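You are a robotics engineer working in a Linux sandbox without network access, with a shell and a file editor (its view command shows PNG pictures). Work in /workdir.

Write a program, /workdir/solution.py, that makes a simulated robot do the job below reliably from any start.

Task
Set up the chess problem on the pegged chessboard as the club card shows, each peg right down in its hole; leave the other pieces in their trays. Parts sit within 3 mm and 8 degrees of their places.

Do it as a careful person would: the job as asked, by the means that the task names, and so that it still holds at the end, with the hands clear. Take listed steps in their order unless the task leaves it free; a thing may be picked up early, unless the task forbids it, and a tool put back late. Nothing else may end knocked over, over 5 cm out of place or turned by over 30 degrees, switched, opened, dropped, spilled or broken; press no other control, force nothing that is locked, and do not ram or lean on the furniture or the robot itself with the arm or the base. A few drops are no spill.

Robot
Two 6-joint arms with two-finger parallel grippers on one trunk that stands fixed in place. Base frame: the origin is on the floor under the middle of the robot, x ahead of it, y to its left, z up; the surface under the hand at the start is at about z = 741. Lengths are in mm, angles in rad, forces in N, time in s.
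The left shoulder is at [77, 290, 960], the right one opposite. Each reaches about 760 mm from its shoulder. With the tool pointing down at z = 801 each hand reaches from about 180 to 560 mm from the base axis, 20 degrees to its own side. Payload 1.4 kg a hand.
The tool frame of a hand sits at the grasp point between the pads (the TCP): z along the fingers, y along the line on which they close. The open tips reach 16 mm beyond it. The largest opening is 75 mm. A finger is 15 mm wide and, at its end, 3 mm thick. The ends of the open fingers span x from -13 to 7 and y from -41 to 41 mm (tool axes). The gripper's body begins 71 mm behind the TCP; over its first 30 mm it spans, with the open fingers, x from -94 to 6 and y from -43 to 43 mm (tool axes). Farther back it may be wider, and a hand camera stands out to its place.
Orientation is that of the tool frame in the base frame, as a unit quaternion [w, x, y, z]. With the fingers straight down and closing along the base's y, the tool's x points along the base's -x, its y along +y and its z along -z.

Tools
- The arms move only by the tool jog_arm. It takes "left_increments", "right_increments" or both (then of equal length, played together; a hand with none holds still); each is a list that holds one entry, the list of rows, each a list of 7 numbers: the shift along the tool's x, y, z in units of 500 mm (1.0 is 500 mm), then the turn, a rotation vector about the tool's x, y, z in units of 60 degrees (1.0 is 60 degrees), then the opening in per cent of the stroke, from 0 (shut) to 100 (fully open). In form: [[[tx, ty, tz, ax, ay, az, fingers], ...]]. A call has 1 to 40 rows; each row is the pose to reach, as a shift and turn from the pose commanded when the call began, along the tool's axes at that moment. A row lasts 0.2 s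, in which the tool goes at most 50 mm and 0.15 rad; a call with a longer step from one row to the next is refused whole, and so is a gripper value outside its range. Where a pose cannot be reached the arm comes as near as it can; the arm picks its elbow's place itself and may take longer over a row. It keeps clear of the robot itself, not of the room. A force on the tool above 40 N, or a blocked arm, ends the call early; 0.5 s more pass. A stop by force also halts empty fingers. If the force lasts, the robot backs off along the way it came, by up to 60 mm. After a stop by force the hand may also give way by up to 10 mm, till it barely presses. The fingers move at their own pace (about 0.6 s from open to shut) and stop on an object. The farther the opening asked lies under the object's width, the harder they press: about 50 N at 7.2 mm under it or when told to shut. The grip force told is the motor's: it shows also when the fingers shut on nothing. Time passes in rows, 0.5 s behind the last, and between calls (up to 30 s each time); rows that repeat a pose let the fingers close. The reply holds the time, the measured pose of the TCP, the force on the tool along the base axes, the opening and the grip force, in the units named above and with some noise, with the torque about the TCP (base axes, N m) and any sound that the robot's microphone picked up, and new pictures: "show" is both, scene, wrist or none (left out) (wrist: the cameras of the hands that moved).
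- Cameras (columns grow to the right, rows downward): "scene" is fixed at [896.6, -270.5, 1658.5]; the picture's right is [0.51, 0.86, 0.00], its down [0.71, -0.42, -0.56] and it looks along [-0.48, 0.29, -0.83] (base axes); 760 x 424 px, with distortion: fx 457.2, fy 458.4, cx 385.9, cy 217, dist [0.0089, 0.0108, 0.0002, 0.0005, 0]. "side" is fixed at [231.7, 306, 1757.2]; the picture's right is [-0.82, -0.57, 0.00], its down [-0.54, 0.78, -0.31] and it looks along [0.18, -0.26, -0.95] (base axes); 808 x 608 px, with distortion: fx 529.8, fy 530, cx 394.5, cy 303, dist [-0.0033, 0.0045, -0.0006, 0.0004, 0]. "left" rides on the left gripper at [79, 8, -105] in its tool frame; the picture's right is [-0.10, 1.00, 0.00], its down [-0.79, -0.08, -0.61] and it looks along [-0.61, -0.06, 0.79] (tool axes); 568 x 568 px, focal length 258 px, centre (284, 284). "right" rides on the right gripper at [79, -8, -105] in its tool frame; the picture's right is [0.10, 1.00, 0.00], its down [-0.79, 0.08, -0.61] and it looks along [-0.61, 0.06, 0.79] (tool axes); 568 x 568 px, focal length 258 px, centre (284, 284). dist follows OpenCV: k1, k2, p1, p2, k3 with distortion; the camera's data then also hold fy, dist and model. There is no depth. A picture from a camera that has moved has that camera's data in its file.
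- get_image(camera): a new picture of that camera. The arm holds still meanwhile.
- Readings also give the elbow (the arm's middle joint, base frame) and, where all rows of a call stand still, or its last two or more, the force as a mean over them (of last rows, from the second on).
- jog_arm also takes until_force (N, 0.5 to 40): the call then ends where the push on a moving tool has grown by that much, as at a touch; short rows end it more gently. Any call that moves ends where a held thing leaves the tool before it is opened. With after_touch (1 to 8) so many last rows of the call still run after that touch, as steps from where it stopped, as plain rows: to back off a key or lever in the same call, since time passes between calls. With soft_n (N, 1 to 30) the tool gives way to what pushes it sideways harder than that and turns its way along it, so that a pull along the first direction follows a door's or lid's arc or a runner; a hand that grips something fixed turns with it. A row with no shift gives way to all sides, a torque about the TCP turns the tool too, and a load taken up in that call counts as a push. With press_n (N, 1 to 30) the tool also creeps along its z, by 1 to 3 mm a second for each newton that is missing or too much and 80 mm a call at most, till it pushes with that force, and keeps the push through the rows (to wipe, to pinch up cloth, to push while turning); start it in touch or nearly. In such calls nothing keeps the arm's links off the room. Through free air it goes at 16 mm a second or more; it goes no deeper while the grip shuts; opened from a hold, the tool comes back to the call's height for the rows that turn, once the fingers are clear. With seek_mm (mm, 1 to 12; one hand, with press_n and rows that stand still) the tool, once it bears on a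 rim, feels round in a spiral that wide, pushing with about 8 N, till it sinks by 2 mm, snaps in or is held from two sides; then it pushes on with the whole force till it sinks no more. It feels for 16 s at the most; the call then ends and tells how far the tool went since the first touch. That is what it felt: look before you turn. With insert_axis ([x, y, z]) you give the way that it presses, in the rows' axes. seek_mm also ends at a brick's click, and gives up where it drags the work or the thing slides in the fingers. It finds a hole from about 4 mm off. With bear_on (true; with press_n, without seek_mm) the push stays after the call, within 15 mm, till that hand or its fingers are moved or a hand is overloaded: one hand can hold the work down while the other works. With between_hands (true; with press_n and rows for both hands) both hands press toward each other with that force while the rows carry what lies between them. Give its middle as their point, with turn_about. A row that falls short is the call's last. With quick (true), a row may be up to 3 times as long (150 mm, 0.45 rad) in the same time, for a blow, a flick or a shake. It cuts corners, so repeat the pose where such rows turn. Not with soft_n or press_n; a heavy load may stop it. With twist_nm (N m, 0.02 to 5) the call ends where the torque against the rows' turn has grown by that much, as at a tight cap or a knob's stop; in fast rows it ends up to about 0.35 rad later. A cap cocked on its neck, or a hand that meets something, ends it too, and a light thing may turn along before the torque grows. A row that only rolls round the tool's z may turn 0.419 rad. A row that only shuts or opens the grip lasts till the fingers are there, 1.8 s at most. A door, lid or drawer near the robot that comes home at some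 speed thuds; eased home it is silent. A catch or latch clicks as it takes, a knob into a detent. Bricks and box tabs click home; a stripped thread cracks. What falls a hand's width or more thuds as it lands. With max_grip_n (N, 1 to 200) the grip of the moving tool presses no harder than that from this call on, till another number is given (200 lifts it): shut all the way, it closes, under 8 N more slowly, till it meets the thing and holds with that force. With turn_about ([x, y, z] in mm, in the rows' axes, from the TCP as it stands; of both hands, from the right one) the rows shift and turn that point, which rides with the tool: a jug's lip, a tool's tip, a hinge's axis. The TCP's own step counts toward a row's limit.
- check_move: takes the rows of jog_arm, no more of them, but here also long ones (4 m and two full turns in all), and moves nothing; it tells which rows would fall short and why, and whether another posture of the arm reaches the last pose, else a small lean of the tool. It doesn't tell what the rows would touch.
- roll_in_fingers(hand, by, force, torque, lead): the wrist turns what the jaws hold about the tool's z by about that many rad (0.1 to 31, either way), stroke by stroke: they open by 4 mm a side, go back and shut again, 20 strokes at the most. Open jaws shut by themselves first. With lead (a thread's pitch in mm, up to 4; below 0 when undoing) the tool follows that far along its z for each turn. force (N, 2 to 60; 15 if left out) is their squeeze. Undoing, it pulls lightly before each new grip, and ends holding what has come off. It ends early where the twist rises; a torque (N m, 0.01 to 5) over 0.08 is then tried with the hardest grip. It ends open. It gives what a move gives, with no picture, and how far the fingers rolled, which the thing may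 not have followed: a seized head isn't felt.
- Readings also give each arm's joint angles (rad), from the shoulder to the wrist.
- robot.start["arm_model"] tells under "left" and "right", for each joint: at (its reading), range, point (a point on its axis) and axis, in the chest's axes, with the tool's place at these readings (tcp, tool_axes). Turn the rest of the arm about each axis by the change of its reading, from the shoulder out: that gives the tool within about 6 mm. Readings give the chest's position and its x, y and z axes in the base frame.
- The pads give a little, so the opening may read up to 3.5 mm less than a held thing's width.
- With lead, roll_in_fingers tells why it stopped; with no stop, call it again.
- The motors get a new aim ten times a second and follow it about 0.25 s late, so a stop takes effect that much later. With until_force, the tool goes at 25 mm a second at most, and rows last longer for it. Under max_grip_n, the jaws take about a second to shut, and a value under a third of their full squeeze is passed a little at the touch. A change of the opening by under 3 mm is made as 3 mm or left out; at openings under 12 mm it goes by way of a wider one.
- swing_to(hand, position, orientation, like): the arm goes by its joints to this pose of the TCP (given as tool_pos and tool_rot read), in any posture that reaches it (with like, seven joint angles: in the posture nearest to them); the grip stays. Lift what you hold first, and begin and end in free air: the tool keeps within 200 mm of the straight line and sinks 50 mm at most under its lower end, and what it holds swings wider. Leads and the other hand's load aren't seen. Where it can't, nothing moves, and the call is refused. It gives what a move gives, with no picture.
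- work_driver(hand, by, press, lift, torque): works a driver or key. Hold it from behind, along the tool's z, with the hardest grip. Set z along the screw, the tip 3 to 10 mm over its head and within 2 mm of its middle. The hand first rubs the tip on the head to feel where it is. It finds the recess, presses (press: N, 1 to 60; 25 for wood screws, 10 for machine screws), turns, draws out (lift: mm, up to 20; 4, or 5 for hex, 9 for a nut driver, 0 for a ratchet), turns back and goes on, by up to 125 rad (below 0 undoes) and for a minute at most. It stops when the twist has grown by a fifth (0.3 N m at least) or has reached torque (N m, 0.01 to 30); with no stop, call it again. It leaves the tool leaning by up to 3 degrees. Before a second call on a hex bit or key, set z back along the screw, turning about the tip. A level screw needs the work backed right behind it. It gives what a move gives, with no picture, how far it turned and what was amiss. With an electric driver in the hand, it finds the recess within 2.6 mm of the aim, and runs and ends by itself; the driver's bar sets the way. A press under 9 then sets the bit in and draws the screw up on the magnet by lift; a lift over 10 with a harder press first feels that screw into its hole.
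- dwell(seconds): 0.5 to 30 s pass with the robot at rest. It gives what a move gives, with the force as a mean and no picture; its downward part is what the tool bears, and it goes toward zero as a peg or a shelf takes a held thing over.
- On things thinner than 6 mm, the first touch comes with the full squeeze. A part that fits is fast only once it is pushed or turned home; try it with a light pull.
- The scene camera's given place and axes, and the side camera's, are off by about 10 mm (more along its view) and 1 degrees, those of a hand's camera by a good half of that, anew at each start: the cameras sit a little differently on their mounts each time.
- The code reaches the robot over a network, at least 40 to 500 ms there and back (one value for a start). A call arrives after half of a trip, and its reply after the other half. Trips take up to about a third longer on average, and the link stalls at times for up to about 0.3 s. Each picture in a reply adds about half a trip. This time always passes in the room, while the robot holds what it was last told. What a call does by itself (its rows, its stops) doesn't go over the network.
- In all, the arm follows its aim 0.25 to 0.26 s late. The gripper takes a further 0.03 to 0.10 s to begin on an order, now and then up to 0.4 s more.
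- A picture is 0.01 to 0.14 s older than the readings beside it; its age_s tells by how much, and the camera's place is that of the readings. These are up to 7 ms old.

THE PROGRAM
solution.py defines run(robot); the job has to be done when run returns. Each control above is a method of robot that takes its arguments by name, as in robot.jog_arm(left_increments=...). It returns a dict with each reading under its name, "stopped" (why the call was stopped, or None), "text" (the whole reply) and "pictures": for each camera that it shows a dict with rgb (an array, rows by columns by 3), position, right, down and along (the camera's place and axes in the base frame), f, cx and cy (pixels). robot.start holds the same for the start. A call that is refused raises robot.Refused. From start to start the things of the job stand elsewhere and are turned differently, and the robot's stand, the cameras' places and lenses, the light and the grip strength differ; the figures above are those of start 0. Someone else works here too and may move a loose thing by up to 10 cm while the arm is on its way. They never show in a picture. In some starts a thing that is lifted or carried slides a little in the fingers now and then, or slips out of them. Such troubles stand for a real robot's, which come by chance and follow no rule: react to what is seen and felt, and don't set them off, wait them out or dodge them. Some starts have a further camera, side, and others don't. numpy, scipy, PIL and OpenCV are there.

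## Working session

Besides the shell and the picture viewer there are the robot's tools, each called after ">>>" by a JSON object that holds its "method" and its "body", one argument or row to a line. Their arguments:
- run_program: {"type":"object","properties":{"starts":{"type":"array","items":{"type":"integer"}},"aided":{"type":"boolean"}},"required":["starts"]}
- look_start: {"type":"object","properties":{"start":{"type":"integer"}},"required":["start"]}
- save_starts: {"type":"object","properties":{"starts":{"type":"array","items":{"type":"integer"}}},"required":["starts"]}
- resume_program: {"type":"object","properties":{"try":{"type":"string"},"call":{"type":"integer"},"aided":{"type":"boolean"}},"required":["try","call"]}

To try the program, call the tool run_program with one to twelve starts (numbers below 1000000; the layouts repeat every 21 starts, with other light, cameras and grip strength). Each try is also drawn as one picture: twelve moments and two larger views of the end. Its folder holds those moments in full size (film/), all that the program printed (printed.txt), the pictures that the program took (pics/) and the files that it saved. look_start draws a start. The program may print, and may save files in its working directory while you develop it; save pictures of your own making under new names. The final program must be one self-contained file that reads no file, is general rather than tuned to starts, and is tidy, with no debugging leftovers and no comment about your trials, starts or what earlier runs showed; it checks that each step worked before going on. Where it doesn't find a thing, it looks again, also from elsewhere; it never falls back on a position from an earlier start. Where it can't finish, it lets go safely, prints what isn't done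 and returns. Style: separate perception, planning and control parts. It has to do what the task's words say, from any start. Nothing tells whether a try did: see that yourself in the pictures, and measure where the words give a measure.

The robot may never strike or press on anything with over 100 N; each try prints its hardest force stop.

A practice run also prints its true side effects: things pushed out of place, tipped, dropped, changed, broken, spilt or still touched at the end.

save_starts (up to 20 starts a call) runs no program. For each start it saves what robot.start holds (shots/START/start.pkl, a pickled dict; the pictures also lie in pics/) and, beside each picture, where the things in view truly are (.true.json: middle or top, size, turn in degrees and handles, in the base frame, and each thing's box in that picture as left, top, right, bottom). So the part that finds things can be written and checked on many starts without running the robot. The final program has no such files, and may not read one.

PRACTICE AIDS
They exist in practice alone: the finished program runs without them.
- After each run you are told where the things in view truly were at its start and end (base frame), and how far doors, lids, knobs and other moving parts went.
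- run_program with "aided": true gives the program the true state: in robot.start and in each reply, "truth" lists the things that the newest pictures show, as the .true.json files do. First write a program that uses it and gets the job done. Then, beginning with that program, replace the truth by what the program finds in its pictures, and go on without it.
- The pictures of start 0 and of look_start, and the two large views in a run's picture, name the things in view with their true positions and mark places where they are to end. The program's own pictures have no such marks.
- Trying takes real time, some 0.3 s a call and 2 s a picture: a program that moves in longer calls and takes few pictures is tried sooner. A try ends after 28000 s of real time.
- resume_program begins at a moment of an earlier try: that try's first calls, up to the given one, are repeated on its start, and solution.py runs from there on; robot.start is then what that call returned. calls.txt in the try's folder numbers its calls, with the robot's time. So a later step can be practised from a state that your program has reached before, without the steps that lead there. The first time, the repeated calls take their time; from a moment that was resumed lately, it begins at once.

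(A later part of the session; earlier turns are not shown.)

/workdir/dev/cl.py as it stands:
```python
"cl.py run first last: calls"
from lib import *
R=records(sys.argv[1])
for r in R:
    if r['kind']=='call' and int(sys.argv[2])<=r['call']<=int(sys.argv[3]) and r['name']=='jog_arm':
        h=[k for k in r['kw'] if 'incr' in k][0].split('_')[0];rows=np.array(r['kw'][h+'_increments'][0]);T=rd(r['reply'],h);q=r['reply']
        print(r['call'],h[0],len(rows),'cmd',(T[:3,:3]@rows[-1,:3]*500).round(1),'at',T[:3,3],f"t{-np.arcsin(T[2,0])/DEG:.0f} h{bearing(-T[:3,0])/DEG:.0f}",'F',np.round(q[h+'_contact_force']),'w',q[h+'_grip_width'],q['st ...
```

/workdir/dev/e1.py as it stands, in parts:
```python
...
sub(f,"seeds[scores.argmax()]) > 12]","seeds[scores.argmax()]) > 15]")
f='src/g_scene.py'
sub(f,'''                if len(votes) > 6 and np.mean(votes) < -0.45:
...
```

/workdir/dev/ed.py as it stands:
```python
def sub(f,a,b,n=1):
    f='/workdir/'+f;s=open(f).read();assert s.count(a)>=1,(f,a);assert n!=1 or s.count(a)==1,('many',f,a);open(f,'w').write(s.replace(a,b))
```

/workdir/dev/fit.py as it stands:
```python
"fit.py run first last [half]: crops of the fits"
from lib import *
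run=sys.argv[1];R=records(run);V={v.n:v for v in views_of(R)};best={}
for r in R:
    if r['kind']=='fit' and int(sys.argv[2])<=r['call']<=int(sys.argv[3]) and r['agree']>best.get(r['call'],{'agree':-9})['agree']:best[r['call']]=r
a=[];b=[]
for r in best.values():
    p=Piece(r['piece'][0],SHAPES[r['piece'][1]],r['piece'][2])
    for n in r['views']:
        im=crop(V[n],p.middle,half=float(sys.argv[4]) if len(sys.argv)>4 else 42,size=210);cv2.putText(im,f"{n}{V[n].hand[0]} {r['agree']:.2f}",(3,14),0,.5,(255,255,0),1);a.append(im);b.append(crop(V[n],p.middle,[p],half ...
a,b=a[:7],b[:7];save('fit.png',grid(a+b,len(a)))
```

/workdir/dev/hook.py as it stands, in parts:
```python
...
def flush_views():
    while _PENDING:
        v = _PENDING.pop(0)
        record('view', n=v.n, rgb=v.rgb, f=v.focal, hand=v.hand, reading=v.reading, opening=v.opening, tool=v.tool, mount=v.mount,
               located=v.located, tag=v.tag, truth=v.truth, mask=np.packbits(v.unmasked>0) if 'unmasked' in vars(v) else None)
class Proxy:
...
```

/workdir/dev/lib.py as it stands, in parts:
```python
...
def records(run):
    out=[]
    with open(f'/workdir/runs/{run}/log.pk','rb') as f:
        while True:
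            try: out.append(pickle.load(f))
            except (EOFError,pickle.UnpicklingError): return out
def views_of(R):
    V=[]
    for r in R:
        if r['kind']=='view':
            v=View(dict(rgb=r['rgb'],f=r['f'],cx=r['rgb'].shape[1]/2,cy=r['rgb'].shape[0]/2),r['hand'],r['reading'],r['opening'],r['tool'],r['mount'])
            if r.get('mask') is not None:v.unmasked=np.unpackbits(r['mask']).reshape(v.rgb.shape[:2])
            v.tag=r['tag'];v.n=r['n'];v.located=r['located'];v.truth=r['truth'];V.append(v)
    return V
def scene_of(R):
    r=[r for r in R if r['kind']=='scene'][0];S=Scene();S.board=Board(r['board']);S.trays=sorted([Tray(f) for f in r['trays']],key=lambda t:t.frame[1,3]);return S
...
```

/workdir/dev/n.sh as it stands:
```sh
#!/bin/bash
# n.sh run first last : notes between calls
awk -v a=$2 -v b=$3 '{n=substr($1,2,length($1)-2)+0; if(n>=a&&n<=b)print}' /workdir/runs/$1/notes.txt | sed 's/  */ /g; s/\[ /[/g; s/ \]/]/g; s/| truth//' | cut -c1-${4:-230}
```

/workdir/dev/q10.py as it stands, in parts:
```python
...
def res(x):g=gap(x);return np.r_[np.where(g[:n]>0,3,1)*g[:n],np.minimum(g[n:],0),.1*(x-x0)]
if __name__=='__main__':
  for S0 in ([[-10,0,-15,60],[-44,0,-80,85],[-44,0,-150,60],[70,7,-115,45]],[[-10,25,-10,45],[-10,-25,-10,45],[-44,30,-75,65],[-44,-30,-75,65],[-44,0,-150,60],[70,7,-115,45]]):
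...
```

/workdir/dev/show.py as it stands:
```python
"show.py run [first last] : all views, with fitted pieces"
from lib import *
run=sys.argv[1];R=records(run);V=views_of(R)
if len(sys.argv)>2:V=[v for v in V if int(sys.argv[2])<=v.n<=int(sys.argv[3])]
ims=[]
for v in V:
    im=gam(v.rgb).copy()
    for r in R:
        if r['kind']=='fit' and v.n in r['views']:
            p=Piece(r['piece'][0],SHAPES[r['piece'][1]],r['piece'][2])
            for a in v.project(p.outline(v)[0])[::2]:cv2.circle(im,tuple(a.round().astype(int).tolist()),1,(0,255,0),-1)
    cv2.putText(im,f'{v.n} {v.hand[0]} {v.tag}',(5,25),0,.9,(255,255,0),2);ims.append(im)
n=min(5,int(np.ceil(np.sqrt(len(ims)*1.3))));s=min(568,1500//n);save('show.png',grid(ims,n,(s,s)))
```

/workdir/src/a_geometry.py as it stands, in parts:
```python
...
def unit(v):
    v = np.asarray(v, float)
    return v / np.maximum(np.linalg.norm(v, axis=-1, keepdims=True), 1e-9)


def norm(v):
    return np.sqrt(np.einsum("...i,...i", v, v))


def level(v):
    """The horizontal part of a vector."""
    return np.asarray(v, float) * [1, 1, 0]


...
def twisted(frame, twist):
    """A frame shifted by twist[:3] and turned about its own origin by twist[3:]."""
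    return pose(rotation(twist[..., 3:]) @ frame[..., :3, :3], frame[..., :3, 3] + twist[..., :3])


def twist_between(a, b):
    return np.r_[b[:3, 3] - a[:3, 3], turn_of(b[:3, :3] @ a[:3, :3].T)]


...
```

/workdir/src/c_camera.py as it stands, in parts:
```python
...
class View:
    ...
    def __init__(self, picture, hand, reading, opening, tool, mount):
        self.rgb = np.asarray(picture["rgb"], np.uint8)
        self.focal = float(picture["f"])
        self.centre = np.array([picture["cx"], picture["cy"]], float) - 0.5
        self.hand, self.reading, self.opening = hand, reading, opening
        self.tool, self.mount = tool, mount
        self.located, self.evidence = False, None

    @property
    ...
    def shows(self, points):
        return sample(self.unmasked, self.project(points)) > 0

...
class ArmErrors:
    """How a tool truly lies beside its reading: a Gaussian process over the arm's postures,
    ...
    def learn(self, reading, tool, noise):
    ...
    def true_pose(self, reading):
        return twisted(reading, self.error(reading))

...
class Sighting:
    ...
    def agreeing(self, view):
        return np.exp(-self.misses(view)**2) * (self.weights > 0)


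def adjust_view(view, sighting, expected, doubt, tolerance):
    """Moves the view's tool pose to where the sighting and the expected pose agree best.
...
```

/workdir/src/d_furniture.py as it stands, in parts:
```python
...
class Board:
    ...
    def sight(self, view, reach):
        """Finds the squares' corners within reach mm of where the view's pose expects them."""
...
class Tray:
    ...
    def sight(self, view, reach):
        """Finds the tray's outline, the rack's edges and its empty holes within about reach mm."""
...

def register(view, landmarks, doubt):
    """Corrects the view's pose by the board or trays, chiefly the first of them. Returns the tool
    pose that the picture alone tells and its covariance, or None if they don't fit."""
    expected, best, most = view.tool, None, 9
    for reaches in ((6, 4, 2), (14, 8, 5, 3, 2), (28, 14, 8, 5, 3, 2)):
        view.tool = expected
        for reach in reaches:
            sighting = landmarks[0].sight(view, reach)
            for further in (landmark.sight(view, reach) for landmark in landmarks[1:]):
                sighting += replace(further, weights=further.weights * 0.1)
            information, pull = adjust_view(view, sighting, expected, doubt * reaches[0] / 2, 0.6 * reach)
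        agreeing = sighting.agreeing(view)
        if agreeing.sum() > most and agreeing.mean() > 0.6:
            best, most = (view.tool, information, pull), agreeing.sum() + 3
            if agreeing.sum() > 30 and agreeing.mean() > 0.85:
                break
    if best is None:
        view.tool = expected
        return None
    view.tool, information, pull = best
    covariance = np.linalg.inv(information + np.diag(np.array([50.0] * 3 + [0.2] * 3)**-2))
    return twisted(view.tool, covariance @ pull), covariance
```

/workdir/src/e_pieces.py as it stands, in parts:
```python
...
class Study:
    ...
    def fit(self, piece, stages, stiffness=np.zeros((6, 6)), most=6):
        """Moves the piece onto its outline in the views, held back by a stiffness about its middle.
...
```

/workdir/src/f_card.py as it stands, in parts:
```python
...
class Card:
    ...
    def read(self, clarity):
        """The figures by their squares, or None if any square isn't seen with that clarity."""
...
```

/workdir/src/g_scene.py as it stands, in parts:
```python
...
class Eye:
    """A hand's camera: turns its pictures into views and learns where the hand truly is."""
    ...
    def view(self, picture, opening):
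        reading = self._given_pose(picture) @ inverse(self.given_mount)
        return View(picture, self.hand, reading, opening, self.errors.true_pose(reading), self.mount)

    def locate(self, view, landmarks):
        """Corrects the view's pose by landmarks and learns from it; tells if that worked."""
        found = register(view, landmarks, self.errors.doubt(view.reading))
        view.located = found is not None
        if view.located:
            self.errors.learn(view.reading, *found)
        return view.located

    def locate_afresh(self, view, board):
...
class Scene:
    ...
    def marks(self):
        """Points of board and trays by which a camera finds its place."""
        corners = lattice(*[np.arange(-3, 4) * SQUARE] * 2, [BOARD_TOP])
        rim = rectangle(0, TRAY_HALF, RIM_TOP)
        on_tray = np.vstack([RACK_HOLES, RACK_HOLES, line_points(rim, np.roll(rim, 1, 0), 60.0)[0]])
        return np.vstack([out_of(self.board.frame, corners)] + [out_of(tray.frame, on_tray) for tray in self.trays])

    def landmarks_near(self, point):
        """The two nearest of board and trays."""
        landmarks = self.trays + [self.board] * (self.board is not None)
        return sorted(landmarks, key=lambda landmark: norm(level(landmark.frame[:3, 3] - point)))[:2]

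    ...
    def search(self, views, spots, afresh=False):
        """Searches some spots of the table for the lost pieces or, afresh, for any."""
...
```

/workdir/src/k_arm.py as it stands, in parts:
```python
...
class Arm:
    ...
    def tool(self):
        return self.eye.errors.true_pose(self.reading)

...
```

```bash
cd /workdir/dev && export OMP_NUM_THREADS=1 OPENBLAS_NUM_THREADS=1 && for r in ../runs/02*; do echo -n "$(basename $r): "; grep "locate.*False" $r/notes.txt | awk '{print $4}' | sort | uniq -c | tr '\n' ' '; echo; done; cat > q23.py <<'E'
from lib import *
run=sys.argv[1];R=records(run);S=scene_of(R);V={v.n:v for v in views_of(R)}
last={}
for r in R:
    for t in (r.get('reply') or {}).get('truth') or []:
        if 'chessboard' in t['name'] or 'chessmen' in t['name']:
            x=(t['centre'][:2],t['yaw'])
            if last.get(t['name'])!=x:print(r['call'],t['name'][:8],x,end='; ')
            last[t['name']]=x
print()
for n in map(int,sys.argv[2:]):
    v=V[n];T=v.tool;L=S.landmarks_near(v.tool[:3,3]);D=np.diag([2]*3+[.01]*3)**2
    r=register(v,L[:1],D);print(n,r is not None,twist_between(T,v.tool)*[1,1,1,57,57,57],[(len(a),a.sum().round()) for a in (l.sight(v,2).agreeing(v) for l in L)])
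E
python q23.py 021_start2 325 331 335 363 370; python q23.py 021_start5
```

```text
020_start0:       3 aim       8 set 
020_start8:      10 aim       1 over       2 set 
021_start10:       7 aim       1 set 
021_start11:       7 aim      18 set 
021_start12:      23 aim       2 lay       7 set 
021_start2:       8 aim       6 examine       1 lay     132 set      10 survey 
021_start3:       6 aim      14 set 
021_start4:       3 aim       9 set 
021_start5:       4 aim       4 set 
021_start6:       1 aim       6 examine       7 set 
1 pegged c ([521.0, 187.0], -84.0); 1 white ch ([502.0, 517.0], -85.0); 1 black ch ([561.0, -120.0], -85.0); 361 pegged c ([523.0, 186.0], -84.0); 364 pegged c ([524.0, 186.0], -84.0); 555 pegged c ([524.0, 185.0], -84.0); 649 pegged c ([525.0, 185.0], -84.0); 970 pegged c ([524.0, 185.0], -84.0); 1097 pegged c ([525.0, 185.0], -84.0); 1160 pegged c ([524.0, 185.0], -84.0); 
325 True [-0.4   0.91 -0.59 -0.01 -0.02  0.14] [(42, np.float64(42.0)), (36, np.float64(3.0))]
331 True [-0.24  0.44  0.29 -0.06 -0.09  0.11] [(42, np.float64(42.0)), (33, np.float64(3.0))]
335 True [-0.  0.  0. -0. -0. -0.] [(40, np.float64(39.0)), (26, np.float64(2.0))]
363 True [-2.86  1.21  0.09 -0.02  0.01 -0.32] [(60, np.float64(59.0)), (133, np.float64(31.0))]
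370 True [-3.58  1.55 -0.09  0.03  0.05 -0.41] [(62, np.float64(60.0)), (134, np.float64(45.0))]
1 pegged c ([567.0, 154.0], 173.0); 1 black ch ([573.0, -172.0], -92.0); 1 white ch ([594.0, 468.0], -92.0); 240 white ch ([593.0, 467.0], -92.0); 403 white ch ([593.0, 459.0], -92.0); 
```

```bash
cd /workdir/dev && export OMP_NUM_THREADS=1 OPENBLAS_NUM_THREADS=1 && cat st.py; python st.py '021*' | tail -90 | cut -c1-150
```

```text
"st.py runglob: insertion statistics"
import glob,re,sys,collections
G=collections.defaultdict(list)
for f in sorted(sum((glob.glob(f'/workdir/runs/{a}/notes.txt') for a in sys.argv[1:]),[])):
    for blk in re.split(r'(?=\[\d+\]  PLAN )',open(f).read())[1:]:
        m=re.match(r'\[(\d+)\]  PLAN H (\w+) (\w+)',blk);blk=blk.split('ADVANCE')[0]
        if m and ' over ' in blk:
            g=int(re.findall(r'gamma (-?\d+)',blk.split(' over ')[0])[-1]);k=blk.count('ENTER FAILED')
            G[min(max(g//20*20,-60),60)].append(m[2][0]+{'knight':'N'}.get(m[3],m[3][0].upper())+('' if not k else str(k))+('' if 'seated' in blk else '!'))
for g in sorted(G):print(g,' '.join(G[g]))
-40 wN
0 wQ wP wK wQ wP wP5! bP bK wP bP
20 wQ bP bR bP7! bP bP bP bP7! bP
40 bR bP bP bR bP1 wK1 bK bP bK bP wN bP bP bK wK wP bR wK bR
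60 bK wN bK wN1 bR bP wN wQ wP wK bR bP wQ wP wN wQ wQ bR wK wN wQ bR wP bK bP
```

```bash
cd /workdir/dev && export OMP_NUM_THREADS=1 OPENBLAS_NUM_THREADS=1 && cat > st2.py <<'E'
"st2.py runglob: insertion traces: true tilt@true depth"
import glob,re,sys
for f in sorted(sum((glob.glob(f'/workdir/runs/{a}/notes.txt') for a in sys.argv[1:]),[])):
    for blk in re.split(r'(?=\[\d+\]  PLAN )',open(f).read())[1:]:
        m=re.match(r'\[(\d+)\]  PLAN H (\w+) (\w+)',blk);blk=blk.split('ADVANCE')[0]
        if m and ' over ' in blk and ('stand up' in blk or 'FAILED' in blk):
            o=[]
            for l in blk.split(' over ')[1].splitlines():
                if ' held ' in l:
                    t=[float(x) for x in re.search(r' tip \[(.*?)\]',l)[1].split()];tt=re.search(r'tilt (\d+) @',l)
                    o.append(f"{re.search(r' tilt ([0-9]+)',l)[1]}/{tt[1] if tt else ''}:{(t[0]**2+t[1]**2)**.5:.1f},{t[2]:.0f}")
                elif 'stand up' in l:o.append('U')
                elif 'FAILED' in l:o.append('X')
            print(f.split('/')[-2][4:],m[1],m[2][0],m[3],' '.join(o)[:190])
E
python st2.py '021*'
```

```text
start10 91 b king 8/7:1.1,0 7/7:2.0,5 7/7:0.8,2 10/9:1.6,-5 U 1/1:1.0,-6 1/1:0.8,-9
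start10 241 b pawn 6/5:0.7,-2 5/6:0.3,-5 U 1/2:0.4,-6 2/1:0.8,-10
start10 462 w queen 4/3:1.3,2 4/3:0.6,3 5/3:0.6,-7 U 3/1:1.1,-7 1/1:0.3,-10
start11 96 b rook 3/3:2.0,3 4/3:1.1,1 4/3:1.4,4 4/3:1.5,4 7/6:1.3,-6 U 1/0:0.8,-6 1/1:0.5,-10
start11 300 b pawn 4/5:0.5,2 2/6:0.3,-7 20/6:8.9,-11 X 4/6:0.7,1 6/6:0.2,4 3/6:0.3,-6 3/6:0.7,-10
start11 388 w knight 10/6:1.1,1 10/6:0.8,2 12/6:3.6,-1 X 9/8:1.7,3 12/8:1.1,1 12/8:1.0,2 10/8:1.2,2 10/8:1.9,2 5/8:1.2,-7 U 8/8:1.9,-7 U 4/4:1.7,-7 4/4:1.3,-11
start11 494 w queen 4/4:1.3,1 4/4:2.1,2 4/4:0.4,2 6/4:0.7,-6 U 0/1:0.5,-8 1/1:0.1,-10
start11 601 w king 1/0:0.4,2 9/8:2.6,0 X 5/4:4.9,1 5/5:0.6,2 6/6:0.9,-7 U 1/1:0.4,-6 2/2:0.6,-10
start12 118 b king 5/4:1.3,1 4/4:0.6,3 9/8:1.3,-6 U 2/2:1.4,-6 1/2:1.1,-10
start12 207 b rook 9/8:0.7,2 8/8:0.5,-5 U 1/1:0.7,-8 1/1:0.1,-10
start12 358 b pawn 15/16:1.4,4 15/16:0.5,1 14/16:0.3,-5 U 4/4:0.9,-6 5/4:1.1,-9
start12 442 w knight 4/3:0.8,2 14/12:0.4,-2 U 2/1:1.1,-7 1/1:0.5,-10
start12 597 w pawn 8/9:1.1,0 9/8:0.5,4 9/9:0.6,-5 U 4/4:0.6,-7 4/3:0.6,-10
start2 190 b rook 5/5:0.4,3 5/5:0.8,-5 U 1/2:0.1,-7 0/1:0.2,-10Traceback (most recent call last):
  File "/workdir/dev/st2.py", line 10, in <module>
    t=[float(x) for x in re.search(r' tip \[(.*?)\]',l)[1].split()];tt=re.search(r'tilt (\d+) @',l)
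                         ~~~~~~~~~~~~~~~~~~~~~~~~~~~~~~^^^
TypeError: 'NoneType' object is not subscriptable
```

```bash
cd /workdir/dev && export OMP_NUM_THREADS=1 OPENBLAS_NUM_THREADS=1 && sed -i "s/if ' held ' in l:/if ' held ' in l and ' tip [' in l:/" st2.py; python st2.py '021_start[2-6]' | cut -c1-260; python fit.py 021_start2 935 952;cp ../v/fit.png /tmp/a.png; python fit.py 021_start11 322 328; cp ../v/fit.png /tmp/b.png; grep -m1 "ENTER" ../runs/021_start5/notes.txt  ../runs/021_start11/notes.txt
```

```text
start2 190 b rook 5/5:0.4,3 5/5:0.8,-5 U 1/2:0.1,-7 0/1:0.2,-10
start2 296 b pawn 13/13:1.6,5 14/13:0.5,3 17/13:1.1,-3 U 12/8:2.0,-5 U 7/5:4.3,-7 X 9/5:2.3,-5 14/13:0.4,6 15/13:2.0,-4 U 20/9:9.7,-6 X 13/12:11.2,5 13/12:0.8,2 12/12:2.0,0 13/13:0.4,3 15/13:2.3,-4 U 11/11:2.
start2 699 b pawn 10/11:1.7,2 10/11:1.4,3 11/11:0.5,3 12/11:0.9,-5 U 7/4:1.8,-5 U 2/2:1.0,-6 3/2:1.6,-10
start2 916 w pawn 3/3:0.3,3 34/32:1.2,-1 X 39/35:17.4,6 40/35:0.4,4 36/35:1.5,-5 U 31/29:16.6,1 X 35/32:28.2,6 35/31:1.1,2 36/32:3.0,6 34/32:2.6,0 35/32:1.0,4 37/37:2.4,-4 U 37/35:22.0,3 X 38/35:21.1,6 38/34:
start2 1117 w pawn 9/12:0.7,3 9/12:0.6,-6 U 8/9:2.1,-6 U 3/3:1.7,-6 3/2:1.3,-10
start3 84 w knight 6/4:1.3,2 5/4:1.3,2 6/4:1.2,2 5/4:0.4,2 7/4:0.5,-6 U 1/3:0.0,-8 1/3:0.3,-9
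start3 391 w pawn 4/4:1.8,2 4/4:0.4,0 5/4:0.5,-6 U 0/1:0.5,-10 0/1:0.6,-10
start3 644 w queen 12/11:2.4,2 11/11:0.9,1 11/12:0.6,2 11/12:0.8,-5 U 1/1:0.4,-7 1/1:0.4,-11
start4 189 b rook 16/16:0.9,2 16/16:1.0,2 16/16:0.4,2 18/17:1.7,-5 U 3/3:0.9,-8 3/3:0.9,-10
start4 351 w pawn 2/1:0.6,2 8/1:2.0,-3 U 1/1:0.1,-6 1/0:0.3,-7
start4 526 w knight 7/2:1.7,3 3/2:3.4,2 6/2:2.5,3 3/2:2.5,2 5/2:1.2,-7 U 1/1:0.6,-8 2/1:1.3,-9
start5 93 w queen 8/8:0.8,0 8/7:0.3,2 9/9:0.7,-4 U 1/1:0.9,-8 0/0:0.5,-10
start5 181 b rook 8/7:0.5,2 9/8:1.3,-6 U 1/0:1.0,-7 0/0:0.9,-11
start5 281 w pawn 22/21:4.3,3 20/21:2.6,1 20/21:1.1,2 27/22:2.8,-4 U 3/2:1.6,-7 8/2:1.8,-10
start5 456 b pawn 0/2:0.4,2 9/2:2.6,-6 U 9/2:3.5,-7 X 7/2:3.8,1 1/2:2.9,5 6/2:3.4,1 1/2:2.1,3 3/2:1.8,2 7/2:2.8,-6 U 9/3:3.3,-7 X 3/3:0.9,2 4/3:0.4,3 6/3:2.9,-6 U 9/3:3.5,-6 X 9/3:4.2,1 6/3:2.0,3 1/3:1.9,3 3/
start6 144 b king 8/7:0.3,4 10/10:1.6,-7 U 0/0:0.9,-8 1/1:0.8,-10
start6 252 b pawn 8/7:0.7,2 10/13:0.4,-4 U 2/2:1.2,-7 2/2:1.0,-10
../runs/021_start5/notes.txt:[496]   ENTER FAILED
../runs/021_start11/notes.txt:[334]   ENTER FAILED
```

```bash
cd /workdir/dev && export OMP_NUM_THREADS=1 OPENBLAS_NUM_THREADS=1 && python fit.py 021_start11 326 334; cp ../v/fit.png /tmp/b.png; python fit.py 021_start5 480 496; python - <<'E'
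import cv2,numpy as np
I=[cv2.imread(f) for f in('/tmp/a.png','/tmp/b.png','/workdir/v/fit.png')];w=max(i.shape[1] for i in I)
cv2.imwrite('/workdir/v/fit.png',np.vstack([np.pad(i,((0,0),(0,w-i.shape[1]),(0,0))) for i in I]))
E
./n.sh 021_start2 925 952 200;python cl.py 021_start2 940 950; ./n.sh 021_start5 470 496 200
```

```text
[926] aim 0.74 shift [0.5 -0. 0.] togo [1.4 0.3 0.7] lead [1.7 -2.2 1.2]
[929] aim 0.77 shift [0.6 0.1 -0.5] togo [-0.5 0.2 -0.5] lead [1. -1.7 0.7]
[933] held 0.81/0.81 open 10.8 pivot [-1.3 -0.2 5.3] gamma 17 out -0 dtip [0.7 -0.1 0.2] tilt 1  d[1.1 0.5 -1.5] tilt 0 @933
[935] locate l set False [0. 0. 0. 0. 0. 0.]
[935] held 0.68/0.69 open 10.8 pivot [2. -0. 6.9] gamma 2 out 1 dtip [-5. -0.7 2.9] tilt 15 tip [0.6 -4.3 34.]  d[5.9 -2.3 -3.] tilt 1 @935
[938] locate l set False [0. 0. 0. 0. 0. 0.]
[939] locate r set False [0. 0. 0. 0. 0. 0.]
[939] held 0.64/0.72 open 10.8 pivot [0.9 0.1 2.1] gamma 14 out 0 dtip [5.8 0.9 -5.7] tilt 12 tip [-3.5 5.1 22.1]  d[0.9 1.3 1.4] tilt 14 @939
[940] over [466.8 84.6 801.1] tilt 13 head -32 roll 0
[944] locate l set False [0. 0. 0. 0. 0. 0.]
[945] locate r set False [0. 0. 0. 0. 0. 0.]
[945] held 0.60/0.58/0.57/0.53/0.45/0.55 open 10.8 pivot [0.5 0.2 2.8] gamma 16 out 0 dtip [0.7 0.1 0.5] tilt 3 tip [0.1 0.3 2.9]  d[3. 0.4 1.5] tilt 3 @945
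[950] locate l set False [0. 0. 0. 0. 0. 0.]
[951] locate r set False [0. 0. 0. 0. 0. 0.]
[951] held 0.45/0.59/0.58/0.48/0.65/0.52 open 10.8 pivot [-2.6 -0.3 1.8] gamma 50 out 0 dtip [13.2 -0.5 -11.7] tilt 34 tip [0.2 1.2 -1.2]  d[3.4 0.8 -1.8] tilt 32 @951
[951] ENTER FAILED
940 l 6 cmd [ -1.9  -1.  -12.6] at [453.   93.3 814.5] t17 h-32 F [ 3. -1. -1.] w 10.8 
941 l 2 cmd [ 1.2 -1.2 -0. ] at [454.1  92.6 815.6] t17 h-32 F [-1.  0. -2.] w 10.8 
942 l 2 cmd [ 0.  -0.5 -1.3] at [455.1  90.6 816.2] t18 h-32 F [-3.  1.  1.] w 10.8 
943 l 2 cmd [-1.   1.3 -1.7] at [454.4  91.8 814.8] t17 h-32 F [ 1. -0.  1.] w 10.8 
946 l 4 cmd [-0.1 -0.2 -4.5] at [454.   91.6 812.2] t18 h-32 F [0. 0. 7.] w 10.8 
947 l 4 cmd [ 0.3 -0.  -4.5] at [456.4  91.  810.7] t18 h-32 F [ 0. -0. 10.] w 11.0 
948 l 4 cmd [-0.6  0.3 -4.5] at [459.3  89.1 809.2] t19 h-32 F [-0.  1. 13.] w 11.0 
949 l 3 cmd [-0.6  0.6 -2.9] at [466.   85.7 804.8] t21 h-32 F [ 2. -2.  8.] w 10.8 
[470] held 0.73/0.73 open 10.9 pivot [-1.1 0.3 6.2] gamma 38 out -0 dtip [1.4 0.5 0.6] tilt 2  d[0.7 1. -1.4] tilt 1 @470
[472] held 0.72/0.72 open 10.9 pivot [-1.8 0.4 7.6] gamma 38 out -0 dtip [-0.7 0.1 1.4] tilt 0 tip [2.2 0.7 37.6]  d[1. 4.1 -1.7] tilt 2 @472
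[476] held 0.71/0.73 open 10.9 pivot [-0.4 0.5 5.2] gamma 38 out 0 dtip [1.3 -0.3 -2.4] tilt 1 tip [-1.6 -4.4 14.9]  d[0.1 1. -0.4] tilt 2 @476
[477] over [460.8 80.6 804.3] tilt 38 head 71 roll 0
[481] held 0.66/0.65 open 10.9 pivot [-0.4 0.5 5.4] gamma 38 out 1 dtip [0. -0.2 0.2] tilt 0 tip [0.4 -0.1 1.6]  d[0. 1.3 -0.8] tilt 2 @481
[486] held 0.61/0.67 open 10.9 pivot [-1.4 0.5 6.6] gamma 46 out 1 dtip [2.7 -0.3 -2.1] tilt 9 tip [-0.4 -2.6 -6.1]  d[-0.1 1.6 -0.6] tilt 2 @486
[486] stand up
[496] held 0.66/0.69 open 10.9 pivot [-1.5 0.5 6.7] gamma 47 out 1 dtip [2.7 -0.3 -2.5] tilt 9 tip [-1.2 -3.3 -7.]  d[0. 1. -0.6] tilt 2 @496
[496] ENTER FAILED
```

View /workdir/v/fit.png

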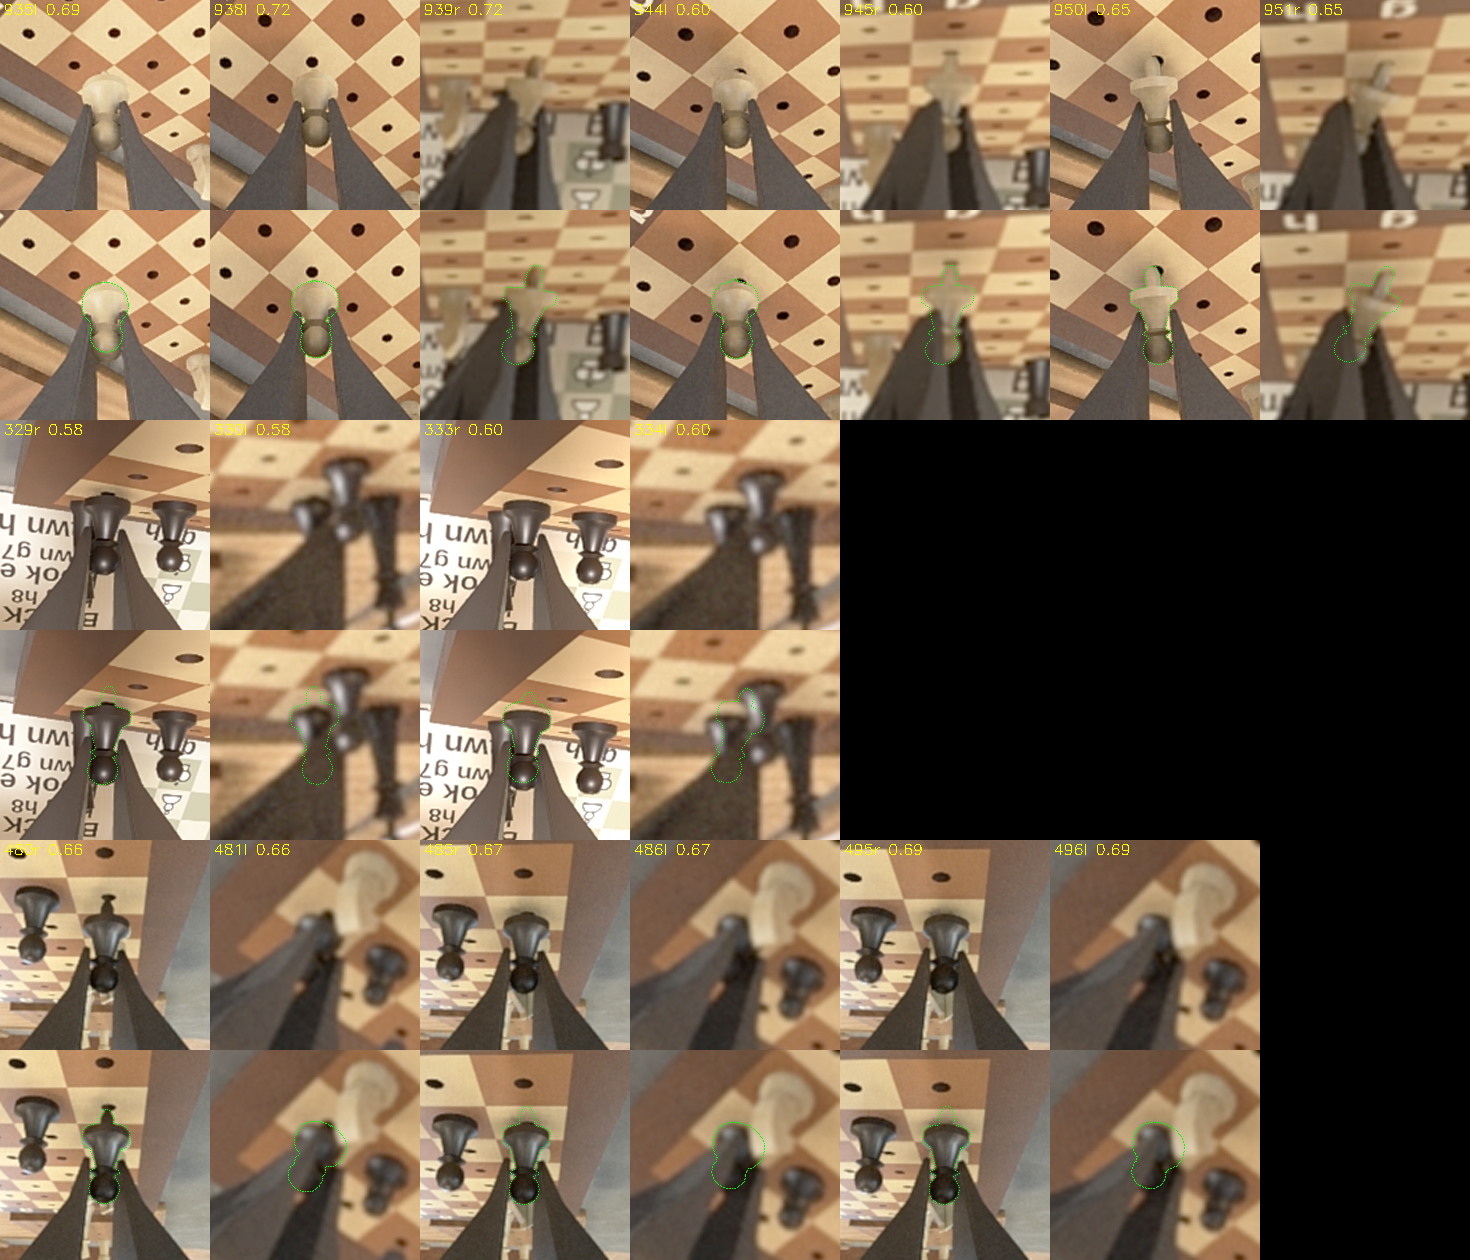

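```bash
cd /workdir/dev && export OMP_NUM_THREADS=1 OPENBLAS_NUM_THREADS=1 && ./n.sh 021_start5 760 775 210; python cl.py 021_start5 765 775; echo; ./n.sh 021_start5 385 408 210 | grep -v locate; python cl.py 021_start5 393 406; echo;  python cl.py 021_start2 827 831; ./n.sh 021_start2 1184 1250 170 | grep -v aim
```

```text
[760] PLAN T black pawn [334.7 112.5 749.] tilt 100 head 151  d[0.9 1.6 0.] tilt 100 @760 risk 4.5 left s 33 open 30 [322. 119.5 758.7] tilt 12 head -29 roll -0 skew -0 pad [1.2 -0. 12.] to [368.1 247.4 749.4]
[762] aim 0.75 shift [0.6 -0.4 -0.9] togo [0.3 -1.8 -59.6] lead [-0.5 -1.8 -0.2]
[764] aim 0.74 shift [0.6 -0.7 -0.9] togo [-0.3 -1.3 -29.1] lead [0.1 -1.8 -1.1]
[770] aim 0.77 shift [0.9 -0.8 -0.9] togo [0.4 -0.1 -1.8] lead [0.9 -2.1 -4.5]
[773] aim 0.73 shift [0.6 -0.7 -1.] togo [0.3 -0.1 -1.7] lead [2. -2.2 -6.9]
[774] SETBACK the left arm stopped short (stopped in row 1 (left hand): the force on the tool passed its limit at 40 N (the readings are from after the stop); the commanded pose is now the measured one)
[774] RECOVER the left arm stopped short (stopped in row 1 (left hand): the force on the tool passed its limit at 40 N (the readings are from after the stop); the commanded pose is now the measured one)
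[775] ADVANCE h7 6 cpu 315
765 l 3 cmd [-0.  -1.1 -3.6] at [312.1 110.5 774.7] t13 h-29 F [0. 0. 2.] w 29.4 
766 l 8 cmd [ -0.5  -0.3 -24.3] at [311.4 109.9 751.1] t13 h-29 F [-0.  2.  6.] w 29.4 
767 l 2 cmd [-0.   0.  -1.7] at [311.1 109.7 750.7] t13 h-29 F [-2.  3. 11.] w 29.4 
768 l 2 cmd [ 0.5  0.  -1.4] at [311.3 110.3 750.2] t13 h-29 F [-3.  3. 17.] w 29.4 
769 l 2 cmd [-0.  0. -1.] at [311.3 110.3 750.2] t13 h-29 F [-3.  3. 15.] w 29.4 
771 l 2 cmd [-0.   0.  -1.6] at [311.  110.4 749.7] t13 h-29 F [-2.  3. 22.] w 29.2 
772 l 2 cmd [ 0.5  0.  -1.5] at [311.3 110.5 749.2] t13 h-29 F [-3.  4. 28.] w 29.2 
774 l 3 cmd [0. 0. 0.] at [312.6 110.2 750.9] t13 h-29 F [-1.  1.  3.] w 12.6 stopped in row 1 (left hand): the force on the tool passed its limit at 40 N (the readings are from after the stop); the commanded pose is now the measured one
775 l 7 cmd [ 0. -0. 25.] at [311.6 111.1 773.3] t13 h-29 F [ 0.  0. -2.] w 10.9 

[388] PLAN H white knight [668. 515.8 759.1] tilt 69 head 151  d[0.1 -0.7 -0.9] tilt 69 @388 risk 7.1 left s 25 open 49 [662.4 515.2 770.4] tilt 36 head -2 roll 4 skew 30 pad [2.3 -0. 12.] to [467.3 114.1 777.4
[390] aim 0.80 shift [0.4 0.4 -0.2] togo [-1.8 3.4 -57.] lead [-1.1 -1.8 -2.1]
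[392] aim 0.74 shift [0.2 0.2 0.] togo [1.2 2.3 -24.3] lead [0.6 -0.4 -1.3]
[399] aim 0.62 shift [-0.3 -1.3 0.5] togo [-2. -1.8 -0.1] lead [-1. -1.3 -0.9]
[402] aim 0.76 shift [0.1 -0.3 0.3] togo [1.1 0.6 1.] lead [0.3 -0.5 2.6]
[406] held 0.73/0.76 open 15.8 pivot [-2.2 0.3 9.] gamma -27 out -5 dtip [-2.7 2.3 -2.1] tilt 63  d[-1.7 -1.4 5.6] tilt 72 @406
[408] held 0.74/0.81 open 15.8 pivot [0. 1.3 14.5] gamma -36 out -5 dtip [-1. 1. 3.5] tilt 9 tip [1.4 0.2 29.8]  d[0.8 0.4 1.9] tilt 10 @408
393 l 2 cmd [ 1.1  0.7 -1.9] at [632.5 536.  788.8] t37 h-3 F [-5. -2.  1.] w 51.0 
394 l 2 cmd [-0.9 -1.   0. ] at [631.7 535.  787.5] t37 h-3 F [ 0. -1.  0.] w 51.0 
395 l 7 cmd [ -0.2   1.2 -20.4] at [630.4 534.9 769.7] t37 h-3 F [ 2. -1.  2.] w 51.0 
396 l 3 cmd [ 1.2  1.3 -3.3] at [632.7 536.4 765.4] t37 h-3 F [-5. -3.  1.] w 51.0 
397 l 2 cmd [-0.8 -0.   0.6] at [630.8 536.5 763.6] t37 h-3 F [-1. -2.  1.] w 51.0 
398 l 2 cmd [0.9 0.  2.2] at [633.3 537.5 767.2] t37 h-3 F [-3. -2.  0.] w 51.0 
400 l 2 cmd [-1.8 -1.7  0. ] at [630.6 535.5 764.1] t37 h-3 F [ 6.  2. -1.] w 51.0 
401 l 2 cmd [0.6 0.  2.5] at [630.7 534.9 766.2] t37 h-3 F [-2. -2. -1.] w 51.0 
403 l 3 cmd [0. 0. 0.] at [632.4 536.2 771.5] t37 h-3 F [-5. -2.  1.] w 15.8 
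404 l 6 cmd [ 0.1 -0.  18.8] at [631.5 536.4 785.3] t37 h-3 F [ 2.  0. -2.] w 15.8 
405 l 4 cmd [ 0.1 -0.  14. ] at [631.4 535.5 797.7] t37 h-3 F [-0. -0. -2.] w 15.8 

827 l 13 cmd [ 10.6   3.1 -71.4] at [600.3 492.2 880. ] t27 h44 F [-0. -0.  0.] w 46.8 
829 l 25 cmd [ 17.4   5.8 -72.1] at [593.4 498.4 807.8] t39 h-23 F [-2. -1.  1.] w 39.8 
830 l 7 cmd [ 0.1  0.  25. ] at [592.2 498.6 828.1] t39 h-23 F [-0.  1. -1.] w 39.8 
831 l 5 cmd [-1.9  5.3 81.1] at [584.8 503.  913.7] t34 h-13 F [-6. -3. -1.] w 74.9 
[1184] PLAN T white king [446.2 630.8 754.9] tilt 110 head 83  d[1. 0.3 -0.1] tilt 110 @1184 risk 3.7 left s 41 open 31 [446.5 633.3 761.] tilt 18 head 83 roll 0 skew -0 
[1201] held 0.85/0.86 open 14.2 pivot [1.5 -0.7 8.9] gamma 133 out 1 dtip [0.1 -1.3 -2.7] tilt 114  d[2. -0.6 -1.2] tilt 111 @1201
[1207] laid white king [316.9 69.5 753.6] tilt 107 head -120  d[7.4 -2.9 4.6] tilt 93 @1207
[1207] ADVANCE g1 1 cpu 459
[1209] locate l examine False [0. 0. 0. 0. 0. 0.]
[1211] LOSE examine white king [316.9 69.5 753.6] tilt 107 head -120  d[7.4 -2.9 4.6] tilt 93 @1211
[1211] ADVANCE g1 2 cpu 461
[1213] locate l examine False [0. 0. 0. 0. 0. 0.]
[1215] locate l examine False [0. 0. 0. 0. 0. 0.]
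```

```bash
cd /workdir/dev && export OMP_NUM_THREADS=1 OPENBLAS_NUM_THREADS=1 && grep " aim " ../runs/021_start2/notes.txt | grep lead | sed 's/  */ /g; s/aim.*lead//' | awk 'NR%4==1' | tr '\n' ' '; cat q8.py; python q8.py 021_start2:656 021_start2:829 | cut -c1-400 | grep -v "right_\|chest"; python cl.py 021_start2 653 660; python show.py 021_start2 1209 1215
```

```text
[62]  [ 1.3 1.8 -1.6] [85]  [-0.3 -1.1 -1.5] [114]  [-1. -2. -2.] [193]  [-0.2 -2.2 -3. ] [244]  [-0.7 -1.5 -0.5] [306]  [-1.8 -0.1 -1.2] [685]  [12.6 -2.1 8.9] [712]  [14. -4.3 -0.9] [828]  [ 16.3 4.9 -26.5] [860]  [ 1.9 -0.8 -0.1] [918]  [-0.1 -1.4 0.5] [1119]  [-0.9 1.9 1.2] [1186]  [-0.9 3.4 3.3] from lib import *
for a in sys.argv[1:]:
    run,n=a.split(':');C=[r for r in records(run) if r['kind']=='call' and r['call']<=int(n) and r['name']=='jog_arm'];R=C[-1];q=R['reply']
    h=list(R['kw'])[0].split('_')[0];T=rd(C[-2]['reply'],h);rows=np.array(R['kw'][h+'_increments'][0]);P=T@pose(rotation(rows[:,3:6]*60*DEG),rows[:,:3]*500)
    print(a,h,len(rows),' | '.join(l for l in q['text'].split('\n') if not l.startswith(('left_','right_','chest','time')))[:330])
    print('   from',T[:3,3],'to',P[-1,:3,3].round(),'got',q[h+'_tool_pos'],'slack',joints_for(h,P)[1].round())
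021_start2:656 left 26 left joints allow a turn about the tool's z of: [1.222, -3.142] | stopped in row 25 (left hand): the held thing left the tool; the commanded pose is now the measured one
   from [609.2 102.4 851.4] to [308. 200. 759.] got [340.5, 182.4, 792.2] slack [ 76.  88.  99. 109. 118. 126. 133. 141. 148. 154. 157. 150. 142. 136. 129. 123. 117. 111. 106. 102.  98.  94.  91.  90.  90.  90.]
021_start2:829 left 25 left joints allow a turn about the tool's z of: [1.396, -2.793]
   from [600.3 492.2 880. ] to [593. 499. 806.] got [593.4, 498.4, 807.8] slack [ 5. 10. 15. 20. 24. 28. 32. 36. 39. 42. 45. 48. 51. 53. 55. 56. 58. 59. 60. 60. 60. 60. 60. 59. 59.]
653 l 7 cmd [-5.2 -1.5 25.4] at [609.2 102.5 851.4] t37 h21 F [ 4. -0. -0.] w 11.0 
654 r 7 cmd [-24.7 -24.8   0.5] at [388.9   1.9 885.2] t50 h-8 F [1. 2. 0.] w 74.6 
655 r 15 cmd [   5.8 -302.    96.9] at [ 273.  -288.5  948. ] t2 h1 F [ 1.  1. -0.] w 74.6 
656 l 26 cmd [ 58.   55.1 319.9] at [340.5 182.4 792.2] t-41 h-88 F [ 2. -2. 11.] w 0.0 stopped in row 25 (left hand): the held thing left the tool; the commanded pose is now the measured one
657 l 7 cmd [ 1.4 -0.1 25. ] at [337.4 185.  807.8] t-41 h-91 F [-0. -1. -1.] w 0.0 
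658 l 13 cmd [-5.4 73.1  5.2] at [348.5 216.7 873.3] t12 h-66 F [ 3. -2. -0.] w 74.9 
660 l 7 cmd [  3.1 -13.3   1.3] at [342.2 203.2 874.3] t10 h-35 F [ 3. -0. -0.] w 74.9 
```

View /workdir/v/show.png

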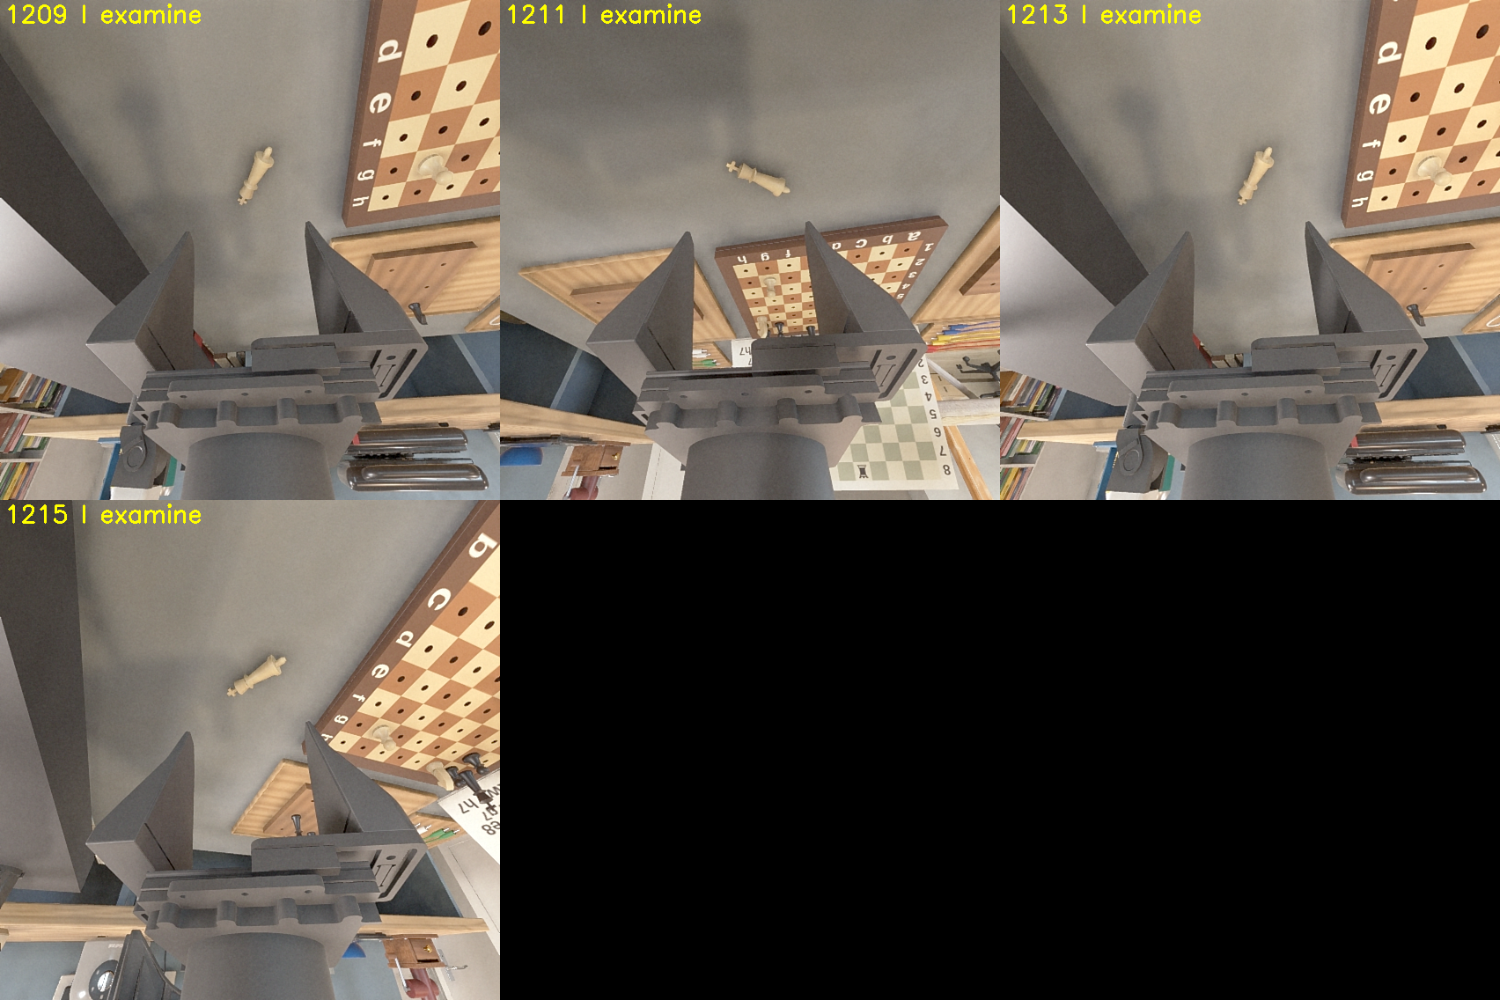

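```bash
cd /workdir/dev && export OMP_NUM_THREADS=1 OPENBLAS_NUM_THREADS=1 && python - <<'E'
from ed import sub
s=open('/workdir/src/d_furniture.py').read()
i=s.index('def register(')
s=s[:i]+'''def register(view, landmarks, doubt):
    """Corrects the view's pose by the board or trays, chiefly the first of them, and notes which of
    them fit. Returns the tool pose that the picture alone tells and its covariance, or None."""
    expected, best, most, view.located = view.tool, None, 0, []
    for reaches in ((6, 4, 2), (14, 8, 5, 3, 2), (28, 14, 8, 5, 3, 2)):
        view.tool = expected
        for reach in reaches:
            sightings = [landmark.sight(view, reach) for landmark in landmarks]
            sighting = sum((replace(further, weights=0.1 * further.weights) for further in sightings[1:]), sightings[0])
            information, pull = adjust_view(view, sighting, expected, doubt * reaches[0] / 2, 0.6 * reach)
        counts = np.array([sighting.agreeing(view).sum() for sighting in sightings])
        shares = counts / [len(sighting.points) + 1 for sighting in sightings]
        counts *= shares > 0.58
        if counts.sum() > 9 and counts[0] + 0.1 * counts.sum() > most:
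            best, most = (view.tool, information, pull), counts[0] + 0.1 * counts.sum() + 3
            view.located = list(itertools.compress(landmarks, counts))
            if counts[0] > 24 and shares[0] > 0.82:
                break
    if best is None:
        view.tool = expected
        return None
    view.tool, information, pull = best
    covariance = np.linalg.inv(information + np.diag(np.array([50.0] * 3 + [0.2] * 3)**-2))
    return twisted(view.tool, covariance @ pull), covariance
'''
open('/workdir/src/d_furniture.py','w').write(s)
E
cat > rp.py <<'E'
"rp.py run: replay localisation"
from lib import *
def replay(run):
    R=records(run);V=views_of(R);E={};out=[];SC=[r for r in R if r['kind']=='scene']
    for v in V:
        if len(SC)>1 and v.tag=='over' and v.n>SC[0]['call']:break
        S=scene_of(R)
        if v.hand not in E:e=E[v.hand]=Eye.__new__(Eye);e.hand=v.hand;e.errors=ArmErrors(v.hand);e.mount=v.mount
        e=E[v.hand];old=v.tool;was=bool(v.located)
        if v.tag=='over':
            if was:e.locate(v,[S.board])
            continue
        v.tool=T=e.errors.true_pose(v.reading);c=v.camera
        p=v.tool[:3,3] if v.opening<74 else c[:3,3]+(v.tool[:3,2]+.25*-v.tool[:3,0])*230
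        L=S.landmarks_near(p);e.locate(v,L)
        M=S.marks();M=M[norm(level(M-L[0].frame[:3,3]))<(130 if L[0] is S.board else 203)];k=(v.shows(M)&(unit(v.eye-M)[:,2]>.35)&(norm(v.eye-M)<400)).sum()
        out.append((v.n,v.tag,was,bool(v.located),L[0] in v.located,L[0] is S.board,k,norm((v.tool-old)[:3,3]),norm((v.tool-T)[:3,3])))
    return R,S,V,out
if __name__=='__main__':
  for run in sys.argv[1:]:
    R,S,V,o=replay(run)
    print(run,len(o),'unlocated',sum(not a[2] for a in o),'->',sum(not a[3] for a in o),'| primary unfit with marks: board',sorted(int(a[6]) for a in o if a[5] and not a[4])[-6:],'tray',sorted((int(a[6]),a[0]) for a in o if not a[5] and not a[4])[-5:],'| jumps',[(a[0],round(a[8])) for a in o if a[8]>5 and a[0]>56])
E
(python rp.py 021_start2 021_start12 021_start6 > /tmp/a.txt &  python rp.py 021_start5 021_start11 021_start3 021_start4 021_start10 > /tmp/b.txt; wait); cat /tmp/a.txt /tmp/b.txt
```

```text
Traceback (most recent call last):
  File "/workdir/dev/rp.py", line 21, in <module>
    R,S,V,o=replay(run)
            ~~~~~~^^^^^
  File "/workdir/dev/rp.py", line 17, in replay
    out.append((v.n,v.tag,was,bool(v.located),L[0] in v.located,L[0] is S.board,k,norm((v.tool-old)[:3,3]),norm((v.tool-T)[:3,3])))
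                                              ^^^^^^^^^^^^^^^^^
TypeError: argument of type 'bool' is not iterable
Traceback (most recent call last):
  File "/workdir/dev/rp.py", line 21, in <module>
    R,S,V,o=replay(run)
            ~~~~~~^^^^^
  File "/workdir/dev/rp.py", line 17, in replay
    out.append((v.n,v.tag,was,bool(v.located),L[0] in v.located,L[0] is S.board,k,norm((v.tool-old)[:3,3]),norm((v.tool-T)[:3,3])))
                                              ^^^^^^^^^^^^^^^^^
TypeError: argument of type 'bool' is not iterable
```

```bash
cd /workdir/dev && export OMP_NUM_THREADS=1 OPENBLAS_NUM_THREADS=1 && python - <<'E'
from ed import sub
sub('src/g_scene.py','''        view.located = found is not None
        if view.located:
            self.errors.learn(view.reading, *found)
        return view.located
''','''        if found is not None:
            self.errors.learn(view.reading, *found)
        return found is not None
''')
sub('src/c_camera.py','''        self.located, self.evidence = False, None
''','''        self.located = []  # The landmarks by which the pose is known.
        self.evidence = None
''')
sub('dev/hook.py','located=v.located','located=bool(v.located)')
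E
(python rp.py 021_start2 021_start12 021_start6 > /tmp/a.txt &  python rp.py 021_start5 021_start11 021_start3 021_start4 021_start10 > /tmp/b.txt; wait); cat /tmp/a.txt /tmp/b.txt
```

```text
Still running in the background as job /tmp/bash_jobs.1000/83c0e1da7652 (pid 6815).bash:  6820 Killed                     python rp.py 021_start5 021_start11 021_start3 021_start4 021_start10 > /tmp/b.txt
```

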